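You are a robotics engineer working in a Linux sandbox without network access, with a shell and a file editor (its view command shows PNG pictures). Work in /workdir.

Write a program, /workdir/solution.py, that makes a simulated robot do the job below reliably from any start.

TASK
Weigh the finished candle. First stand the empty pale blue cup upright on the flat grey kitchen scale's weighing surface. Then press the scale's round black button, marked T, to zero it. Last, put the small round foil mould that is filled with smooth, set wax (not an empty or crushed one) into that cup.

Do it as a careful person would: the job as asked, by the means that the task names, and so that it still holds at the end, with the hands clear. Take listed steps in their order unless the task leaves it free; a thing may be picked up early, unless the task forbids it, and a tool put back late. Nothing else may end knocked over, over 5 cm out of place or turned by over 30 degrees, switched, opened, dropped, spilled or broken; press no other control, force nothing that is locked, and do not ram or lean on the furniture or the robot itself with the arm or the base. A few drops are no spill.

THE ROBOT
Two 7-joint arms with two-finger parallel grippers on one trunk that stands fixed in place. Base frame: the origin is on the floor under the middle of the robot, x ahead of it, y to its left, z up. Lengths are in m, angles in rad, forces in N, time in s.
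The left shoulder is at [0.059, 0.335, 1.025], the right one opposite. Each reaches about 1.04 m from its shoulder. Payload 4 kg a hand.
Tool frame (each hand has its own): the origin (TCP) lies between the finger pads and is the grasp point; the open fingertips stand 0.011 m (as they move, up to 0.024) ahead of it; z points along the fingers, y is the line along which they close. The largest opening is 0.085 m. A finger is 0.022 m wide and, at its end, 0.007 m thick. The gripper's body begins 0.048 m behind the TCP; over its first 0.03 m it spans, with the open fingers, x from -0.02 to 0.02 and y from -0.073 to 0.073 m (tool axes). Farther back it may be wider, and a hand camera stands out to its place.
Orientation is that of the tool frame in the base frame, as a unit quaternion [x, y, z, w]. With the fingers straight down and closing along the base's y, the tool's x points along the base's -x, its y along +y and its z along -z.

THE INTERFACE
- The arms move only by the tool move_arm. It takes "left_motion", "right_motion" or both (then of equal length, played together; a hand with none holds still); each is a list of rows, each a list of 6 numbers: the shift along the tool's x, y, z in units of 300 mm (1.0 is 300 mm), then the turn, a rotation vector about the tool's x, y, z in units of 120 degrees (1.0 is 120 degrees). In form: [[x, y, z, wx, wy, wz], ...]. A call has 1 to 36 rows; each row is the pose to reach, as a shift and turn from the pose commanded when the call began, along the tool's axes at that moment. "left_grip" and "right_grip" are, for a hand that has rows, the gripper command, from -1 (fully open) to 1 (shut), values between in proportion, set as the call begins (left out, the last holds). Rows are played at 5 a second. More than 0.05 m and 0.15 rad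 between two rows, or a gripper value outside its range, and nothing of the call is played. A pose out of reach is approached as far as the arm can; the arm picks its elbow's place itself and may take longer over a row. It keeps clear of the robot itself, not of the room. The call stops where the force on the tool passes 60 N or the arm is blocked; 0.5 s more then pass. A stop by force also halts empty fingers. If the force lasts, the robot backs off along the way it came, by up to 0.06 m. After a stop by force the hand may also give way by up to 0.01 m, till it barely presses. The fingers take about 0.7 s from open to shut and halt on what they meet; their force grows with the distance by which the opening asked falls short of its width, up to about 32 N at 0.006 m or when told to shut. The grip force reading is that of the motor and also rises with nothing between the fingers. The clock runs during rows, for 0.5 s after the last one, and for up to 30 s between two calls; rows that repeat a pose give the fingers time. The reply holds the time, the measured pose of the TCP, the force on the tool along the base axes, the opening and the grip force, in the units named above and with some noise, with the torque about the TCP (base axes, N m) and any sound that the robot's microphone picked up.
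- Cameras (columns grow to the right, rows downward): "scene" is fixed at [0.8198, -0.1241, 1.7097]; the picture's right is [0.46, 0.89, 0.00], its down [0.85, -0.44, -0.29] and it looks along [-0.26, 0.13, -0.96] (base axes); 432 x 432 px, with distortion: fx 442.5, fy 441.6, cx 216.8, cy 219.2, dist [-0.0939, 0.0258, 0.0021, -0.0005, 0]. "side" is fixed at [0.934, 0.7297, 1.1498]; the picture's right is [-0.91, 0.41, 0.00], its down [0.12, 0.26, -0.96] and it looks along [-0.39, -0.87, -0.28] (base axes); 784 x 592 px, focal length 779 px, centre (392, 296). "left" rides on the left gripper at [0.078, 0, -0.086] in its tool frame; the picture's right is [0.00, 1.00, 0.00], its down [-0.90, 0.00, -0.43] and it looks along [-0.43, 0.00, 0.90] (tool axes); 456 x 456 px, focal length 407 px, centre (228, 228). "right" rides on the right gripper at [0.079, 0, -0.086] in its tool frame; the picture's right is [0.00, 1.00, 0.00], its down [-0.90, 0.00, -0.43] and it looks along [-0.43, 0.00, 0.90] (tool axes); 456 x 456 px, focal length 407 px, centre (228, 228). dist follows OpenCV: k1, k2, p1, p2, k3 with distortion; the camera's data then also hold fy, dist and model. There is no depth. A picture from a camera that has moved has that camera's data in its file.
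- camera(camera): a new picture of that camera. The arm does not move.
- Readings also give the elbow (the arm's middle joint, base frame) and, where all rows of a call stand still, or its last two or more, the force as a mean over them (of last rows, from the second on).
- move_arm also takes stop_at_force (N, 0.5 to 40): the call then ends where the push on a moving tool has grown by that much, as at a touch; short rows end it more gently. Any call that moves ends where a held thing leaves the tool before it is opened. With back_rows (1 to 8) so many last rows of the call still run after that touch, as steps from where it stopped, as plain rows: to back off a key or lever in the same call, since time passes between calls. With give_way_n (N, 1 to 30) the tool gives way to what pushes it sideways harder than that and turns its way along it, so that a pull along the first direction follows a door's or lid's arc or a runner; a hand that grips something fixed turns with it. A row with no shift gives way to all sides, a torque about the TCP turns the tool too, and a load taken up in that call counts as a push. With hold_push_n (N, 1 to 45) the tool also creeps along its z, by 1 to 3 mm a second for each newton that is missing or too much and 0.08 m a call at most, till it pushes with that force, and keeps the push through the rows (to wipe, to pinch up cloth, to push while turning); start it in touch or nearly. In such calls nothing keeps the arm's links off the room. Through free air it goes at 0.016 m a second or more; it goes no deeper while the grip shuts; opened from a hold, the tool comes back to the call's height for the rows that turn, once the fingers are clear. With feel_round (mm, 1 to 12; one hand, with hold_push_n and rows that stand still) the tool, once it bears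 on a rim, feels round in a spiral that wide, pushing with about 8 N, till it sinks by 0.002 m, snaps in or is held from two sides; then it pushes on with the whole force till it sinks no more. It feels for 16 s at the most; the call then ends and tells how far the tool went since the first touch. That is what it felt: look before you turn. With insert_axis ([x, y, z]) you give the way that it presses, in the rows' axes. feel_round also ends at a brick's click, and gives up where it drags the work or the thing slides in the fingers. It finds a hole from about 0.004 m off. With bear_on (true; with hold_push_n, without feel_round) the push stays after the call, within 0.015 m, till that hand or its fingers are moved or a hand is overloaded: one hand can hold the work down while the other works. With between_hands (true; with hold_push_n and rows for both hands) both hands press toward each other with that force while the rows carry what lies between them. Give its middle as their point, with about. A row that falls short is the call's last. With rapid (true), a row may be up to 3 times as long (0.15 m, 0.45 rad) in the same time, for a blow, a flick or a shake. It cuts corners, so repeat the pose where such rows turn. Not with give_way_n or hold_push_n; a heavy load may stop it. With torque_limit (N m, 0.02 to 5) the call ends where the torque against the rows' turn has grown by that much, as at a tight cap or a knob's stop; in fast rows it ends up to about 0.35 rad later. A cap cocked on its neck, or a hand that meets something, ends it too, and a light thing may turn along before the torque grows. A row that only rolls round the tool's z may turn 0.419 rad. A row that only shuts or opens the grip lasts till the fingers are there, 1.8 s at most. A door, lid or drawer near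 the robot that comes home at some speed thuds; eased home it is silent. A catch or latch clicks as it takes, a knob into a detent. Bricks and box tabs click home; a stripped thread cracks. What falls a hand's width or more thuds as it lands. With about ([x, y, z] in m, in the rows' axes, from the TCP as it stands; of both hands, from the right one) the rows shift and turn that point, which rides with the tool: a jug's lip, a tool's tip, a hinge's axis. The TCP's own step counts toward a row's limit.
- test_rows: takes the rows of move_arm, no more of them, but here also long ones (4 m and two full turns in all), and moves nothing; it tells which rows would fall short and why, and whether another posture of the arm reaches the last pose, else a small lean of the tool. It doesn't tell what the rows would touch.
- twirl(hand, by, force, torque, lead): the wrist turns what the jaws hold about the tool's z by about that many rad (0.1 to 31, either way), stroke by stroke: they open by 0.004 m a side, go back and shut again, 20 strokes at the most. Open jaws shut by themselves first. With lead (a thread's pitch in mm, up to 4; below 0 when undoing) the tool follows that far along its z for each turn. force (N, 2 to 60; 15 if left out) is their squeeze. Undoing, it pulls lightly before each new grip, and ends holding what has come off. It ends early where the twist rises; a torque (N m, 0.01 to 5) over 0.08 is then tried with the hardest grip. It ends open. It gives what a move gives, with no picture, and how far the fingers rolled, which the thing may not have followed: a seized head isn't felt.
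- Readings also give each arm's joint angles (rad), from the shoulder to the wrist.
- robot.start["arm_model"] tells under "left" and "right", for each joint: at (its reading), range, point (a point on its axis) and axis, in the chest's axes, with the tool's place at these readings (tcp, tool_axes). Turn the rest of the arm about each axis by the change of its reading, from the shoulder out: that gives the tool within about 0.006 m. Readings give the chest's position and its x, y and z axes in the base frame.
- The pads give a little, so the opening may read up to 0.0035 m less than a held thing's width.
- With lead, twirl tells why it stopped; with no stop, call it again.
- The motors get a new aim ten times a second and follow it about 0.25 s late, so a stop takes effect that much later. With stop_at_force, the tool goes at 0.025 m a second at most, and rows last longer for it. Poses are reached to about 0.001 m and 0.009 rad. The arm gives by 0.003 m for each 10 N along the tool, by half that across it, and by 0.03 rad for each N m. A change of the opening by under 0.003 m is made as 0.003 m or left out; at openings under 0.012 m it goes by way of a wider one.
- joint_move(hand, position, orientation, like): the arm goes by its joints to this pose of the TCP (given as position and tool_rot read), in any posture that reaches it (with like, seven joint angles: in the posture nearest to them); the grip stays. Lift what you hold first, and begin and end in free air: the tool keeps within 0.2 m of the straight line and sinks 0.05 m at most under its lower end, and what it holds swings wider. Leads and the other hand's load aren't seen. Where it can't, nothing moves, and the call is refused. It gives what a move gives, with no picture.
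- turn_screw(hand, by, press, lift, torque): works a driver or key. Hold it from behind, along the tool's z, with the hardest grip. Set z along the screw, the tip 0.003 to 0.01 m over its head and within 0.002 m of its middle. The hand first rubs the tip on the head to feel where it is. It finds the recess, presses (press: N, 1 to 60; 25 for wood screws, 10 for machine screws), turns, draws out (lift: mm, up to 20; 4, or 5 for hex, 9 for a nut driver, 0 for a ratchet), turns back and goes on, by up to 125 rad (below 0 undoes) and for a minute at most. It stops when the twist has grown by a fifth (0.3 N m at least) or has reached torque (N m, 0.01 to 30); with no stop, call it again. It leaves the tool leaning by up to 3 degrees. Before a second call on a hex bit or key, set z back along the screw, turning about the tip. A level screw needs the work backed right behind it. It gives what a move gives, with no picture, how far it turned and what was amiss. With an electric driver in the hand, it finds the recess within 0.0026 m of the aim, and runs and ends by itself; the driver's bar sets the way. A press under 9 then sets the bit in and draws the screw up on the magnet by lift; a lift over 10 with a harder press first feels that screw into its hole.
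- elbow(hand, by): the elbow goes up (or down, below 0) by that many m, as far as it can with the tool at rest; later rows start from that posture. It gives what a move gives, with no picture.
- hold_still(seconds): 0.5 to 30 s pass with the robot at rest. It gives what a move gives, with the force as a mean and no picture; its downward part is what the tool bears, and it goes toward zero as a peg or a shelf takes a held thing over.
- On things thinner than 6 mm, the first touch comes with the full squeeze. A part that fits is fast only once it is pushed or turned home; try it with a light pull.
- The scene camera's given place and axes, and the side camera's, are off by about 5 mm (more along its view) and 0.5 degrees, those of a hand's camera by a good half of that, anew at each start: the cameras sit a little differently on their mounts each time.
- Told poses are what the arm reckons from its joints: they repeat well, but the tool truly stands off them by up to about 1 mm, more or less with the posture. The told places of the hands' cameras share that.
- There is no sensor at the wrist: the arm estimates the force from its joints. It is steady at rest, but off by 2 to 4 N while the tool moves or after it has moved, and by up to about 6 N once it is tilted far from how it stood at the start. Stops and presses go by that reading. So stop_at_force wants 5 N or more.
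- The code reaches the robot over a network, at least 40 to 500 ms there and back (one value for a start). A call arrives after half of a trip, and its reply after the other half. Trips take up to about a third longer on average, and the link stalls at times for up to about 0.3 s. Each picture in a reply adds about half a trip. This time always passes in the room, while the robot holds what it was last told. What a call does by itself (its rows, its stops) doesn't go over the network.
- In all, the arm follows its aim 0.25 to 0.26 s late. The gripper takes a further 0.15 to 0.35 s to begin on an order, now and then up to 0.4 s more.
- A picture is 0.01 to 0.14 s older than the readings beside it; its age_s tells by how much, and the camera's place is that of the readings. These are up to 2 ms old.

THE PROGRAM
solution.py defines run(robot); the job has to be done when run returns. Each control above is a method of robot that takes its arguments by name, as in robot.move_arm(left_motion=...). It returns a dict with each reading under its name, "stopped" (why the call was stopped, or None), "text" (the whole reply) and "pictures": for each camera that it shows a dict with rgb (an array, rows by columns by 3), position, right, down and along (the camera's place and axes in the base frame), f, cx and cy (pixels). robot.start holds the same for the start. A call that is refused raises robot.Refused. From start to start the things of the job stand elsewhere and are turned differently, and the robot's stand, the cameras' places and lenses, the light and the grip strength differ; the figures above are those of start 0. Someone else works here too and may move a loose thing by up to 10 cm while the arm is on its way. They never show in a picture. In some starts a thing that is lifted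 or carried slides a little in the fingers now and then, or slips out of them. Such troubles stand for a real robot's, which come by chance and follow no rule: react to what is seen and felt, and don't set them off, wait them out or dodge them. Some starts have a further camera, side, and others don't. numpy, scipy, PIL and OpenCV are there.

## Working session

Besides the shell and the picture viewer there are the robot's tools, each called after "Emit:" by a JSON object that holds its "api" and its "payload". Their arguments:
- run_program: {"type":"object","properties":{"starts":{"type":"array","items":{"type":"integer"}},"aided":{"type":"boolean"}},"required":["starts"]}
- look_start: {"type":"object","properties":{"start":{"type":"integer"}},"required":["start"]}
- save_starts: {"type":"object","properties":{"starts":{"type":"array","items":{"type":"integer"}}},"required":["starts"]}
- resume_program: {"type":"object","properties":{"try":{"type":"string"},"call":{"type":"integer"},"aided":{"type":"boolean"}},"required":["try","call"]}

Start 0 reads:
clock: 0.0
left_position: [0.492, 0.2313, 1.0581]
left_tool_rot: [0.0, 1.0, -0.002, 0.001]
left_ft_force: [0.0, 0.0, 0.0]
left_wrist_torque: [0.0, 0.0, 0.0]
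left_opening: 0.0851
left_finger_force: 0.0
left_joint angles: [-0.204, 0.391, -0.637, 1.412, 0.23, 1.41, 2.709]
left_elbow: [0.2121, 0.3679, 1.415]
right_position: [0.4339, -0.1518, 1.1411]
right_tool_rot: [0.0, 1.0, 0.0, 0.0]
right_ft_force: [0.0, 0.0, 0.0]
right_wrist_torque: [0.0, 0.0, 0.0]
right_opening: 0.0851
right_finger_force: 0.2
right_joint angles: [-0.009, 0.304, -0.66, 1.258, 0.183, 1.641, 2.525]
right_elbow: [0.1821, -0.3381, 1.4281]
chest position: [0.0001, -0.0, 1.0249]
chest axes: [[1.0, -0.0002, 0.0], [0.0002, 1.0, 0.0], [0.0, 0.0, 1.0]]
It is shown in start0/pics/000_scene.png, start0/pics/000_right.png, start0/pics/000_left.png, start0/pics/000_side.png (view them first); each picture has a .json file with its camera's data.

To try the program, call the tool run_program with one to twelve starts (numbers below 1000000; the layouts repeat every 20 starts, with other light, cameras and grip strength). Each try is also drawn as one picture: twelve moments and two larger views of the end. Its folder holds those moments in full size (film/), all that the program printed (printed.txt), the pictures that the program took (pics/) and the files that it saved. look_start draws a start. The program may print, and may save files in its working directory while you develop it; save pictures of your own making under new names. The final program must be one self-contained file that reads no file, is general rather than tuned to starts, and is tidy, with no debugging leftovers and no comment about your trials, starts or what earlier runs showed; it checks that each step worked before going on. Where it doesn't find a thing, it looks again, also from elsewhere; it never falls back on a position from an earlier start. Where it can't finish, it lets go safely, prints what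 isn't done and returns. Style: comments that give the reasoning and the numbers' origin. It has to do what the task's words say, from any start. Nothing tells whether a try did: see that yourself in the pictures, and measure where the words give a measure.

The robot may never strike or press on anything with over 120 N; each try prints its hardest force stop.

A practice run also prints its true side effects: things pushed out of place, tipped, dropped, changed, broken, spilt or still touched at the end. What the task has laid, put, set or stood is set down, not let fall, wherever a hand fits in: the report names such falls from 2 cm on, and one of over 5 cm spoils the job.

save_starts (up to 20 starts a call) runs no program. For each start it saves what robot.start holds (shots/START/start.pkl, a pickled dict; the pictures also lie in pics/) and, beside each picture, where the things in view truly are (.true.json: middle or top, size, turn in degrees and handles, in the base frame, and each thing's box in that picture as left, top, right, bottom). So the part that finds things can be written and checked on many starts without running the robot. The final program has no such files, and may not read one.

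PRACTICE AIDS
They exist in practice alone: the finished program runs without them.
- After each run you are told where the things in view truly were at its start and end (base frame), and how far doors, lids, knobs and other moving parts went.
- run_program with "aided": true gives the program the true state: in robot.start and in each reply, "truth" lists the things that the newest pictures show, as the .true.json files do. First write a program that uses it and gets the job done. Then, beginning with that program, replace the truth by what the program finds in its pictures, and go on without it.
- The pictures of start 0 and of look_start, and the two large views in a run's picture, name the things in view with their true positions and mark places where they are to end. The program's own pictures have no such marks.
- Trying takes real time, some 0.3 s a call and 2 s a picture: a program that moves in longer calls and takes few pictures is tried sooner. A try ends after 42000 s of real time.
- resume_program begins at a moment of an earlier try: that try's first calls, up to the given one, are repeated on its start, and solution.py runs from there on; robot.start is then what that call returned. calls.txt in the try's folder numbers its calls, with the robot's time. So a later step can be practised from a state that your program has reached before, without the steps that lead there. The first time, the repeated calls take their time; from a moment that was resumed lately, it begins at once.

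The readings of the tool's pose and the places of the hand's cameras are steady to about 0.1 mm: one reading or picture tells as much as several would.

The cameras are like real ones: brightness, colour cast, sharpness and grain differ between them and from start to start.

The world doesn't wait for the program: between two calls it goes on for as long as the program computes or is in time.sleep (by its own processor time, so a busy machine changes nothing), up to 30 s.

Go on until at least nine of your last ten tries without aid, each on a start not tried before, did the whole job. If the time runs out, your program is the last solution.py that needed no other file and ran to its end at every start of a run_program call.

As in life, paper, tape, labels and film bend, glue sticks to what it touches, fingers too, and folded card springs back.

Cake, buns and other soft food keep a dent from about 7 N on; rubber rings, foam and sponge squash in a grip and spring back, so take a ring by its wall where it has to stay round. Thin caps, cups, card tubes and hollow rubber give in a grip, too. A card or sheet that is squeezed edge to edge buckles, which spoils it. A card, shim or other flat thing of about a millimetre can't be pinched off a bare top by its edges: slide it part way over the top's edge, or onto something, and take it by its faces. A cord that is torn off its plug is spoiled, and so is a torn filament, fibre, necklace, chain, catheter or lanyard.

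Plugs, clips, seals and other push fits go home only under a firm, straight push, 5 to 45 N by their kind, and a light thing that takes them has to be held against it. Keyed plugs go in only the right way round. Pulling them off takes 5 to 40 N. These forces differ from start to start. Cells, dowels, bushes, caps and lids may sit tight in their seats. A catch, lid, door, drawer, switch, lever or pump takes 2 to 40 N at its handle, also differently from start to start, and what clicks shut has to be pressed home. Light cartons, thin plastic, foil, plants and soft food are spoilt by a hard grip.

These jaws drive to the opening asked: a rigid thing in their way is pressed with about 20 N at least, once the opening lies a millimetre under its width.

```bash
cd /workdir; ls -laR . | head -60; for f in start0/pics/*.json; do echo $f; cat $f; echo; done; nproc; free -g; python3 -c "import cv2, scipy, numpy; print(cv2.__version__, scipy.__version__, numpy.__version__)"; pip list 2>/dev/null
```

```text
.:
total 16
drwxr-xr-x  4 agent agent 4096 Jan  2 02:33 .
drwxr-xr-x 22 root  root  4096 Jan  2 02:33 ..
drwxr-xr-x  2 agent agent 4096 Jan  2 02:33 pics
drwxr-xr-x  3 agent agent 4096 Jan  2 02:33 start0

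./pics:
total 8
drwxr-xr-x 2 agent agent 4096 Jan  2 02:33 .
drwxr-xr-x 4 agent agent 4096 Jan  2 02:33 ..

./start0:
total 12
drwxr-xr-x 3 agent agent 4096 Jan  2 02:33 .
drwxr-xr-x 4 agent agent 4096 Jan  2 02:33 ..
drwxr-xr-x 2 agent agent 4096 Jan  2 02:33 pics

./start0/pics:
total 1384
drwxr-xr-x 2 agent agent   4096 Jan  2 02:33 .
drwxr-xr-x 3 agent agent   4096 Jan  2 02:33 ..
-rw-r--r-- 1 agent agent    197 Jan  1  1970 000_left.json
-rw-r--r-- 1 agent agent 263001 Jan  1  1970 000_left.png
-rw-r--r-- 1 agent agent    192 Jan  1  1970 000_right.json
-rw-r--r-- 1 agent agent 246104 Jan  1  1970 000_right.png
-rw-r--r-- 1 agent agent    277 Jan  1  1970 000_scene.json
-rw-r--r-- 1 agent agent 287684 Jan  1  1970 000_scene.png
-rw-r--r-- 1 agent agent    196 Jan  1  1970 000_side.json
-rw-r--r-- 1 agent agent 583656 Jan  1  1970 000_side.png
start0/pics/000_left.json
{"position": [0.4148, 0.2309, 1.1453], "right": [-0.0012, 1.0, -0.0025], "down": [0.9021, 0.0022, 0.4315], "along": [0.4315, -0.0018, -0.9021], "f": 407.2, "cx": 228.0, "cy": 228.0, "age_s": 0.073}
start0/pics/000_right.json
{"position": [0.3539, -0.1515, 1.2262], "right": [-0.0001, 1.0, 0.0002], "down": [0.9033, -0.0, 0.429], "along": [0.429, 0.0001, -0.9033], "f": 407.2, "cx": 228.0, "cy": 228.0, "age_s": 0.078}
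start0/pics/000_scene.json
{"position": [0.8198, -0.1241, 1.7097], "right": [0.4614, 0.8872, 0.0], "down": [0.8497, -0.4419, -0.2875], "along": [-0.2551, 0.1326, -0.9578], "f": 442.5, "cx": 216.8, "cy": 219.2, "fy": 441.6, "dist": [-0.0939, 0.0258, 0.0021, -0.0005, 0], "model": "radial", "age_s": 0.072}
start0/pics/000_side.json
{"position": [0.934, 0.7297, 1.1498], "right": [-0.9115, 0.4114, 0.0], "down": [0.117, 0.2593, -0.9587], "along": [-0.3944, -0.8738, -0.2845], "f": 778.8, "cx": 392.0, "cy": 296.0, "age_s": 0.074}
2
               total        used        free      shared  buff/cache   available
Mem:               3           0           3           0           0           3
Swap:              0           0           0
4.12.0 1.16.1 2.3.5
```

View /workdir/start0/pics/000_scene.png

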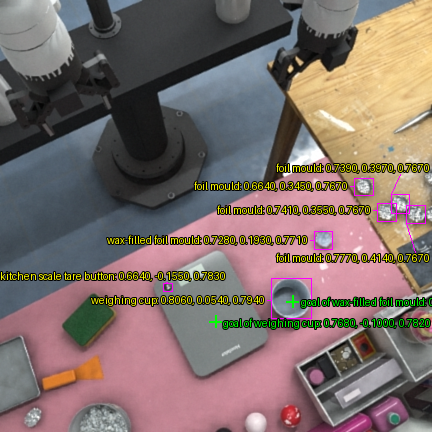

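View /workdir/start0/pics/000_right.png

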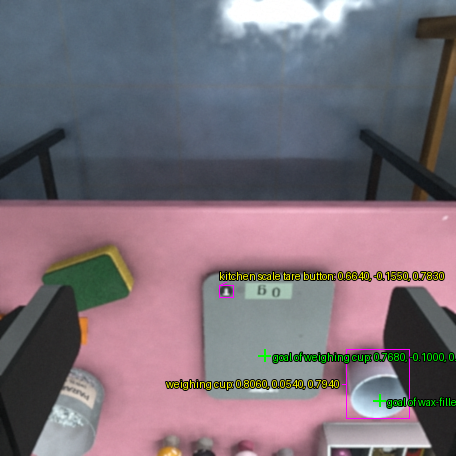

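View /workdir/start0/pics/000_left.png

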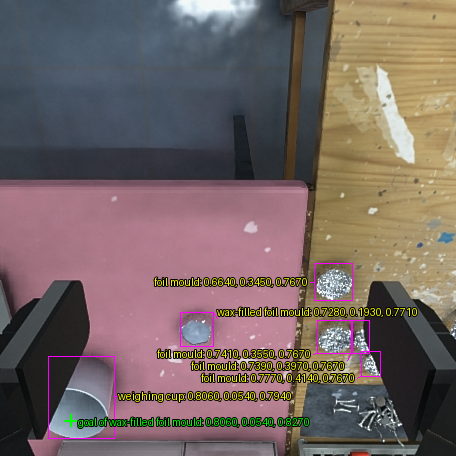

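View /workdir/start0/pics/000_side.png

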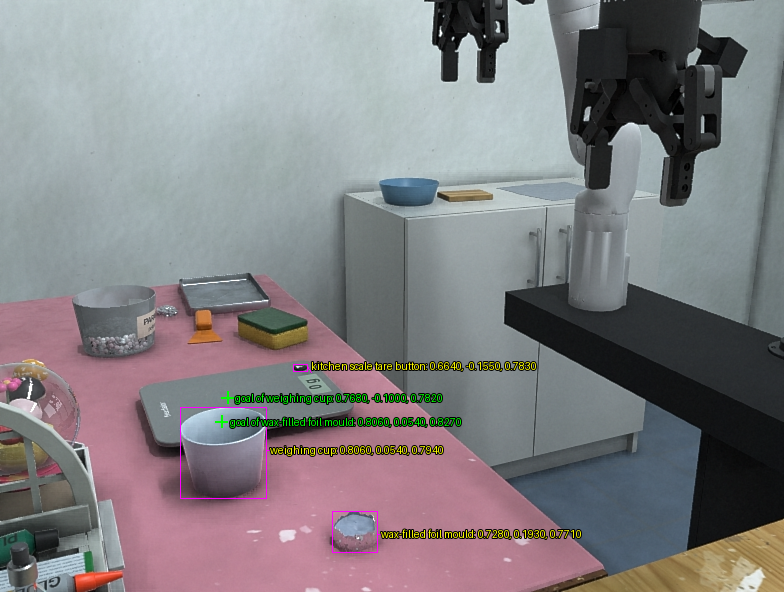

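Emit:
{"api": "save_starts", "payload": {"starts": [0,1,2,3,4,5,6,7,8,9,10,11,12,13,14,15,16,17,18,19]}}

```text
shots/0: start.pkl, pics/000_scene.true.json, pics/000_right.true.json, pics/000_left.true.json, pics/000_side.true.json
shots/1: start.pkl, pics/000_scene.true.json, pics/000_right.true.json, pics/000_left.true.json, pics/000_side.true.json
shots/2: start.pkl, pics/000_scene.true.json, pics/000_right.true.json, pics/000_left.true.json, pics/000_side.true.json
shots/3: start.pkl, pics/000_scene.true.json, pics/000_right.true.json, pics/000_left.true.json, pics/000_side.true.json
shots/4: start.pkl, pics/000_scene.true.json, pics/000_right.true.json, pics/000_left.true.json, pics/000_side.true.json
shots/5: start.pkl, pics/000_scene.true.json, pics/000_right.true.json, pics/000_left.true.json, pics/000_side.true.json
shots/6: start.pkl, pics/000_scene.true.json, pics/000_right.true.json, pics/000_left.true.json, pics/000_side.true.json
shots/7: start.pkl, pics/000_scene.true.json, pics/000_right.true.json, pics/000_left.true.json, pics/000_side.true.json
shots/8: start.pkl, pics/000_scene.true.json, pics/000_right.true.json, pics/000_left.true.json, pics/000_side.true.json
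shots/9: start.pkl, pics/000_scene.true.json, pics/000_right.true.json, pics/000_left.true.json, pics/000_side.true.json
shots/10: start.pkl, pics/000_scene.true.json, pics/000_right.true.json, pics/000_left.true.json, pics/000_side.true.json
shots/11: start.pkl, pics/000_scene.true.json, pics/000_right.true.json, pics/000_left.true.json, pics/000_side.true.json
shots/12: start.pkl, pics/000_scene.true.json, pics/000_right.true.json, pics/000_left.true.json, pics/000_side.true.json
shots/13: start.pkl, pics/000_scene.true.json, pics/000_right.true.json, pics/000_left.true.json, pics/000_side.true.json
shots/14: start.pkl, pics/000_scene.true.json, pics/000_right.true.json, pics/000_left.true.json, pics/000_side.true.json
shots/15: start.pkl, pics/000_scene.true.json, pics/000_right.true.json, pics/000_left.true.json, pics/000_side.true.json
shots/16: start.pkl, pics/000_scene.true.json, pics/000_right.true.json, pics/000_left.true.json, pics/000_side.true.json
shots/17: start.pkl, pics/000_scene.true.json, pics/000_right.true.json, pics/000_left.true.json, pics/000_side.true.json
shots/18: start.pkl, pics/000_scene.true.json, pics/000_right.true.json, pics/000_left.true.json, pics/000_side.true.json
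shots/19: start.pkl, pics/000_scene.true.json, pics/000_right.true.json, pics/000_left.true.json, pics/000_side.true.json
```

```bash
cd /workdir; ls shots/0 shots/0/pics; for c in scene left right side; do cat shots/0/pics/000_$c.true.json; echo; done; python3 -c "
import pickle
d=pickle.load(open('shots/0/start.pkl','rb'))
for k,v in d.items():
    if k=='pictures':
        for c,p in v.items(): print(c,{a:(b if a!='rgb' else (b.shape,b.dtype)) for a,b in p.items()})
    else: print(k,repr(v))
"
```

```text
shots/0:
pics
start.pkl

shots/0/pics:
000_left.json
000_left.png
000_left.true.json
000_right.json
000_right.png
000_right.true.json
000_scene.json
000_scene.png
000_scene.true.json
000_side.json
000_side.png
000_side.true.json
{"time_s": 0.0, "things": [{"name": "weighing cup", "centre": [0.806, 0.054, 0.794], "size": [0.08, 0.08, 0.06], "yaw": -39.0, "tilt": 0, "foot_top_z": [0.764, 0.824], "box": [271, 278, 311, 318]}, {"name": "kitchen scale pan", "top": [0.768, -0.1, 0.782], "size": [0.146, 0.14], "yaw": -90.0}, {"name": "kitchen scale tare button", "centre": [0.664, -0.155, 0.783], "handles": [[0.664, -0.155, 0.785]], "moves": "slides", "axis": [0.0, 0.0, -1.0], "now": -0.0, "shut_open": [0.0, 0.002], "box": [163, 283, 172, 291]}, {"name": "wax-filled foil mould", "centre": [0.728, 0.193, 0.771], "size": [0.039, 0.039, 0.014], "yaw": -158.0, "tilt": 0, "foot_top_z": [0.764, 0.778], "box": [314, 231, 332, 249]}, {"name": "foil mould", "centre": [0.664, 0.345, 0.767], "size": [0.039, 0.039, 0.014], "yaw": 58.0, "tilt": 0, "foot_top_z": [0.76, 0.774], "box": [354, 178, 373, 195]}, {"name": "foil mould", "centre": [0.741, 0.355, 0.767], "size": [0.039, 0.039, 0.014], "yaw": -81.0, "tilt": 0, "foot_top_z": [0.76, 0.774], "box": [377, 203, 396, 221]}, {"name": "foil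 mould", "centre": [0.739, 0.397, 0.767], "size": [0.039, 0.039, 0.014], "yaw": -119.0, "tilt": 0, "foot_top_z": [0.76, 0.774], "box": [391, 194, 409, 213]}, {"name": "foil mould", "centre": [0.777, 0.414, 0.767], "size": [0.039, 0.039, 0.014], "yaw": 138.0, "tilt": 0, "foot_top_z": [0.76, 0.774], "box": [406, 205, 425, 223]}]}
{"time_s": 0.0, "things": [{"name": "weighing cup", "centre": [0.806, 0.054, 0.794], "size": [0.08, 0.08, 0.06], "yaw": -39.0, "tilt": 0, "foot_top_z": [0.764, 0.824], "box": [48, 356, 114, 438]}, {"name": "kitchen scale pan", "top": [0.768, -0.1, 0.782], "size": [0.146, 0.14], "yaw": -90.0}, {"name": "kitchen scale tare button", "centre": [0.664, -0.155, 0.783], "handles": [[0.664, -0.155, 0.785]], "moves": "slides", "axis": [0.0, 0.0, -1.0], "now": -0.0, "shut_open": [0.0, 0.002]}, {"name": "wax-filled foil mould", "centre": [0.728, 0.193, 0.771], "size": [0.039, 0.039, 0.014], "yaw": -158.0, "tilt": 0, "foot_top_z": [0.764, 0.778], "box": [180, 312, 213, 346]}, {"name": "foil mould", "centre": [0.664, 0.345, 0.767], "size": [0.039, 0.039, 0.014], "yaw": 58.0, "tilt": 0, "foot_top_z": [0.76, 0.774], "box": [314, 263, 352, 300]}, {"name": "foil mould", "centre": [0.741, 0.355, 0.767], "size": [0.039, 0.039, 0.014], "yaw": -81.0, "tilt": 0, "foot_top_z": [0.76, 0.774], "box": [317, 320, 352, 353]}, {"name": "foil mould", "centre": [0.739, 0.397, 0.767], "size": [0.039, 0.039, 0.014], "yaw": -119.0, "tilt": 0, "foot_top_z": [0.76, 0.774], "box": [351, 320, 369, 353]}, {"name": "foil mould", "centre": [0.777, 0.414, 0.767], "size": [0.039, 0.039, 0.014], "yaw": 138.0, "tilt": 0, "foot_top_z": [0.76, 0.774], "box": [361, 351, 380, 376]}]}
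{"time_s": 0.0, "things": [{"name": "weighing cup", "centre": [0.806, 0.054, 0.794], "size": [0.08, 0.08, 0.06], "yaw": -39.0, "tilt": 0, "foot_top_z": [0.764, 0.824], "box": [346, 349, 409, 418]}, {"name": "kitchen scale pan", "top": [0.768, -0.1, 0.782], "size": [0.146, 0.14], "yaw": -90.0}, {"name": "kitchen scale tare button", "centre": [0.664, -0.155, 0.783], "handles": [[0.664, -0.155, 0.785]], "moves": "slides", "axis": [0.0, 0.0, -1.0], "now": -0.0, "shut_open": [0.0, 0.002], "box": [219, 285, 233, 297]}, {"name": "wax-filled foil mould", "centre": [0.728, 0.193, 0.771], "size": [0.039, 0.039, 0.014], "yaw": -158.0, "tilt": 0, "foot_top_z": [0.764, 0.778]}, {"name": "foil mould", "centre": [0.664, 0.345, 0.767], "size": [0.039, 0.039, 0.014], "yaw": 58.0, "tilt": 0, "foot_top_z": [0.76, 0.774]}, {"name": "foil mould", "centre": [0.741, 0.355, 0.767], "size": [0.039, 0.039, 0.014], "yaw": -81.0, "tilt": 0, "foot_top_z": [0.76, 0.774]}, {"name": "foil mould", "centre": [0.739, 0.397, 0.767], "size": [0.039, 0.039, 0.014], "yaw": -119.0, "tilt": 0, "foot_top_z": [0.76, 0.774]}, {"name": "foil mould", "centre": [0.777, 0.414, 0.767], "size": [0.039, 0.039, 0.014], "yaw": 138.0, "tilt": 0, "foot_top_z": [0.76, 0.774]}]}
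{"time_s": 0.0, "things": [{"name": "weighing cup", "centre": [0.806, 0.054, 0.794], "size": [0.08, 0.08, 0.06], "yaw": -39.0, "tilt": 0, "foot_top_z": [0.764, 0.824], "box": [180, 407, 266, 498]}, {"name": "kitchen scale pan", "top": [0.768, -0.1, 0.782], "size": [0.146, 0.14], "yaw": -90.0}, {"name": "kitchen scale tare button", "centre": [0.664, -0.155, 0.783], "handles": [[0.664, -0.155, 0.785]], "moves": "slides", "axis": [0.0, 0.0, -1.0], "now": -0.0, "shut_open": [0.0, 0.002], "box": [293, 364, 307, 371]}, {"name": "wax-filled foil mould", "centre": [0.728, 0.193, 0.771], "size": [0.039, 0.039, 0.014], "yaw": -158.0, "tilt": 0, "foot_top_z": [0.764, 0.778], "box": [332, 511, 377, 552]}, {"name": "foil mould", "centre": [0.664, 0.345, 0.767], "size": [0.039, 0.039, 0.014], "yaw": 58.0, "tilt": 0, "foot_top_z": [0.76, 0.774]}, {"name": "foil mould", "centre": [0.741, 0.355, 0.767], "size": [0.039, 0.039, 0.014], "yaw": -81.0, "tilt": 0, "foot_top_z": [0.76, 0.774]}, {"name": "foil mould", "centre": [0.739, 0.397, 0.767], "size": [0.039, 0.039, 0.014], "yaw": -119.0, "tilt": 0, "foot_top_z": [0.76, 0.774]}, {"name": "foil mould", "centre": [0.777, 0.414, 0.767], "size": [0.039, 0.039, 0.014], "yaw": 138.0, "tilt": 0, "foot_top_z": [0.76, 0.774]}]}
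stopped None
text 'clock: 0.0\nleft_position: [0.492, 0.2313, 1.0581]\nleft_tool_rot: [0.0, 1.0, -0.002, 0.001]\nleft_ft_force: [0.0, 0.0, 0.0]\nleft_wrist_torque: [0.0, 0.0, 0.0]\nleft_opening: 0.0851\nleft_finger_force: 0.0\nleft_joint angles: [-0.204, 0.391, -0.637, 1.412, 0.23, 1.41, 2.709]\nleft_elbow: [0.2121, 0.3679, 1.415]\nright_position: [0.4339, -0.1518, 1.1411]\nright_tool_rot: [0.0, 1.0, 0.0, 0.0]\nright_ft_force: [0.0, 0.0, 0.0]\nright_wrist_torque: [0.0, 0.0, 0.0]\nright_opening: 0.0851\nright_finger_force: 0.2\nright_joint angles: [-0.009, 0.304, -0.66, 1.258, 0.183, 1.641, 2.525]\nright_elbow: [0.1821, -0.3381, 1.4281]\nchest position: [0.0001, -0.0, 1.0249]\nchest axes: [[1.0, -0.0002, 0.0], [0.0002, 1.0, 0.0], [0.0, 0.0, 1.0]]'
clock 0.0
left_position [0.492, 0.2313, 1.0581]
left_tool_rot [0.0, 1.0, -0.002, 0.001]
left_ft_force [0.0, 0.0, 0.0]
left_wrist_torque [0.0, 0.0, 0.0]
left_opening 0.0851
left_finger_force 0.0
left_joint angles [-0.204, 0.391, -0.637, 1.412, 0.23, 1.41, 2.709]
left_elbow [0.2121, 0.3679, 1.415]
right_position [0.4339, -0.1518, 1.1411]
right_tool_rot [0.0, 1.0, 0.0, 0.0]
right_ft_force [0.0, 0.0, 0.0]
right_wrist_torque [0.0, 0.0, 0.0]
right_opening 0.0851
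right_finger_force 0.2
right_joint angles [-0.009, 0.304, -0.66, 1.258, 0.183, 1.641, 2.525]
right_elbow [0.1821, -0.3381, 1.4281]
chest position [0.0001, -0.0, 1.0249]
chest axes [[1.0, -0.0002, 0.0], [0.0002, 1.0, 0.0], [0.0, 0.0, 1.0]]
scene {'position': array([ 0.8198, -0.1241,  1.7097]), 'right': array([0.4614, 0.8872, 0.    ]), 'down': array([ 0.8497, -0.4419, -0.2875]), 'along': array([-0.2551,  0.1326, -0.9578]), 'f': 442.5, 'cx': 216.8, 'cy': 219.2, 'fy': 441.6, 'dist': array([-0.0939,  0.0258,  0.0021, -0.0005,  0.    ]), 'model': 'radial', 'age_s': 0.072, 'rgb': ((432, 432, 3), dtype('uint8'))}
right {'position': array([ 0.3539, -0.1515,  1.2262]), 'right': array([-1.e-04,  1.e+00,  2.e-04]), 'down': array([ 0.9033, -0.    ,  0.429 ]), 'along': array([ 4.290e-01,  1.000e-04, -9.033e-01]), 'f': 407.2, 'cx': 228.0, 'cy': 228.0, 'age_s': 0.078, 'rgb': ((456, 456, 3), dtype('uint8'))}
left {'position': array([0.4148, 0.2309, 1.1453]), 'right': array([-0.0012,  1.    , -0.0025]), 'down': array([0.9021, 0.0022, 0.4315]), 'along': array([ 0.4315, -0.0018, -0.9021]), 'f': 407.2, 'cx': 228.0, 'cy': 228.0, 'age_s': 0.073, 'rgb': ((456, 456, 3), dtype('uint8'))}
side {'position': array([0.934 , 0.7297, 1.1498]), 'right': array([-0.9115,  0.4114,  0.    ]), 'down': array([ 0.117 ,  0.2593, -0.9587]), 'along': array([-0.3944, -0.8738, -0.2845]), 'f': 778.8, 'cx': 392.0, 'cy': 296.0, 'age_s': 0.074, 'rgb': ((592, 784, 3), dtype('uint8'))}
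arm_model {'left': {'at': [-0.20438, 0.39043, -0.63687, 1.41232, 0.22951, 1.41092, 2.70927], 'range': [[-3.05433, 3.05433], [-2.19911, 2.19911], [-3.05433, 3.05433], [0.03491, 2.53073], [-3.05433, 3.05433], [-2.04204, 2.04204], [-3.05433, 3.05433]], 'point': [[0.06, 0.33, -0.1284], [0.0589, 0.3353, 0.0], [0.136, 0.3578, 0.1945], [0.212, 0.3683, 0.3905], [0.3966, 0.2763, 0.3594], [0.4915, 0.2323, 0.3429], [0.4918, 0.2317, 0.1754]], 'axis': [[0.0, 0.0, -1.0], [-0.203, 0.9792, 0.0], [0.3727, 0.0773, 0.9247], [0.3753, 0.8988, -0.2263], [0.8969, -0.4138, -0.1562], [0.4187, 0.9081, -0.0016], [0.0021, -0.0027, -1.0]], 'slides': [False, False, False, False, False, False, False], 'tcp': [0.4921, 0.2313, 0.0334], 'tool_axes': [[-1.0, -0.0003, -0.0021], [-0.0002, 1.0, -0.0027], [0.0021, -0.0027, -1.0]]}, 'right': {'at': [-0.00942, 0.30281, -0.65956, 1.25803, 0.18396, 1.64061, 2.52619], 'range': [[-3.05433, 3.05433], [-2.19911, 2.19911], [-3.05433, 3.05433], [0.03491, 2.53073], [-3.05433, 3.05433], [-2.04204, 2.04204], [-3.05433, 3.05433]], 'point': [[0.06, -0.33, -0.1284], [0.06, -0.3354, 0.0], [0.1226, -0.3423, 0.2008], [0.1817, -0.3379, 0.4028], [0.3479, -0.2129, 0.4184], [0.4341, -0.1518, 0.4258], [0.4339, -0.1516, 0.2583]], 'axis': [[0.0, 0.0, 1.0], [0.0095, 1.0, 0.0], [-0.2982, 0.0028, -0.9545], [-0.5773, 0.7958, 0.1828], [-0.815, -0.5753, -0.0695], [-0.5767, 0.8169, 0.0003], [0.0005, -0.0001, 1.0]], 'slides': [False, False, False, False, False, False, False], 'tcp': [0.4339, -0.1516, 0.1163], 'tool_axes': [[-1.0, 0.0006, 0.0005], [0.0006, 1.0, 0.0001], [-0.0005, 0.0001, -1.0]]}}
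```

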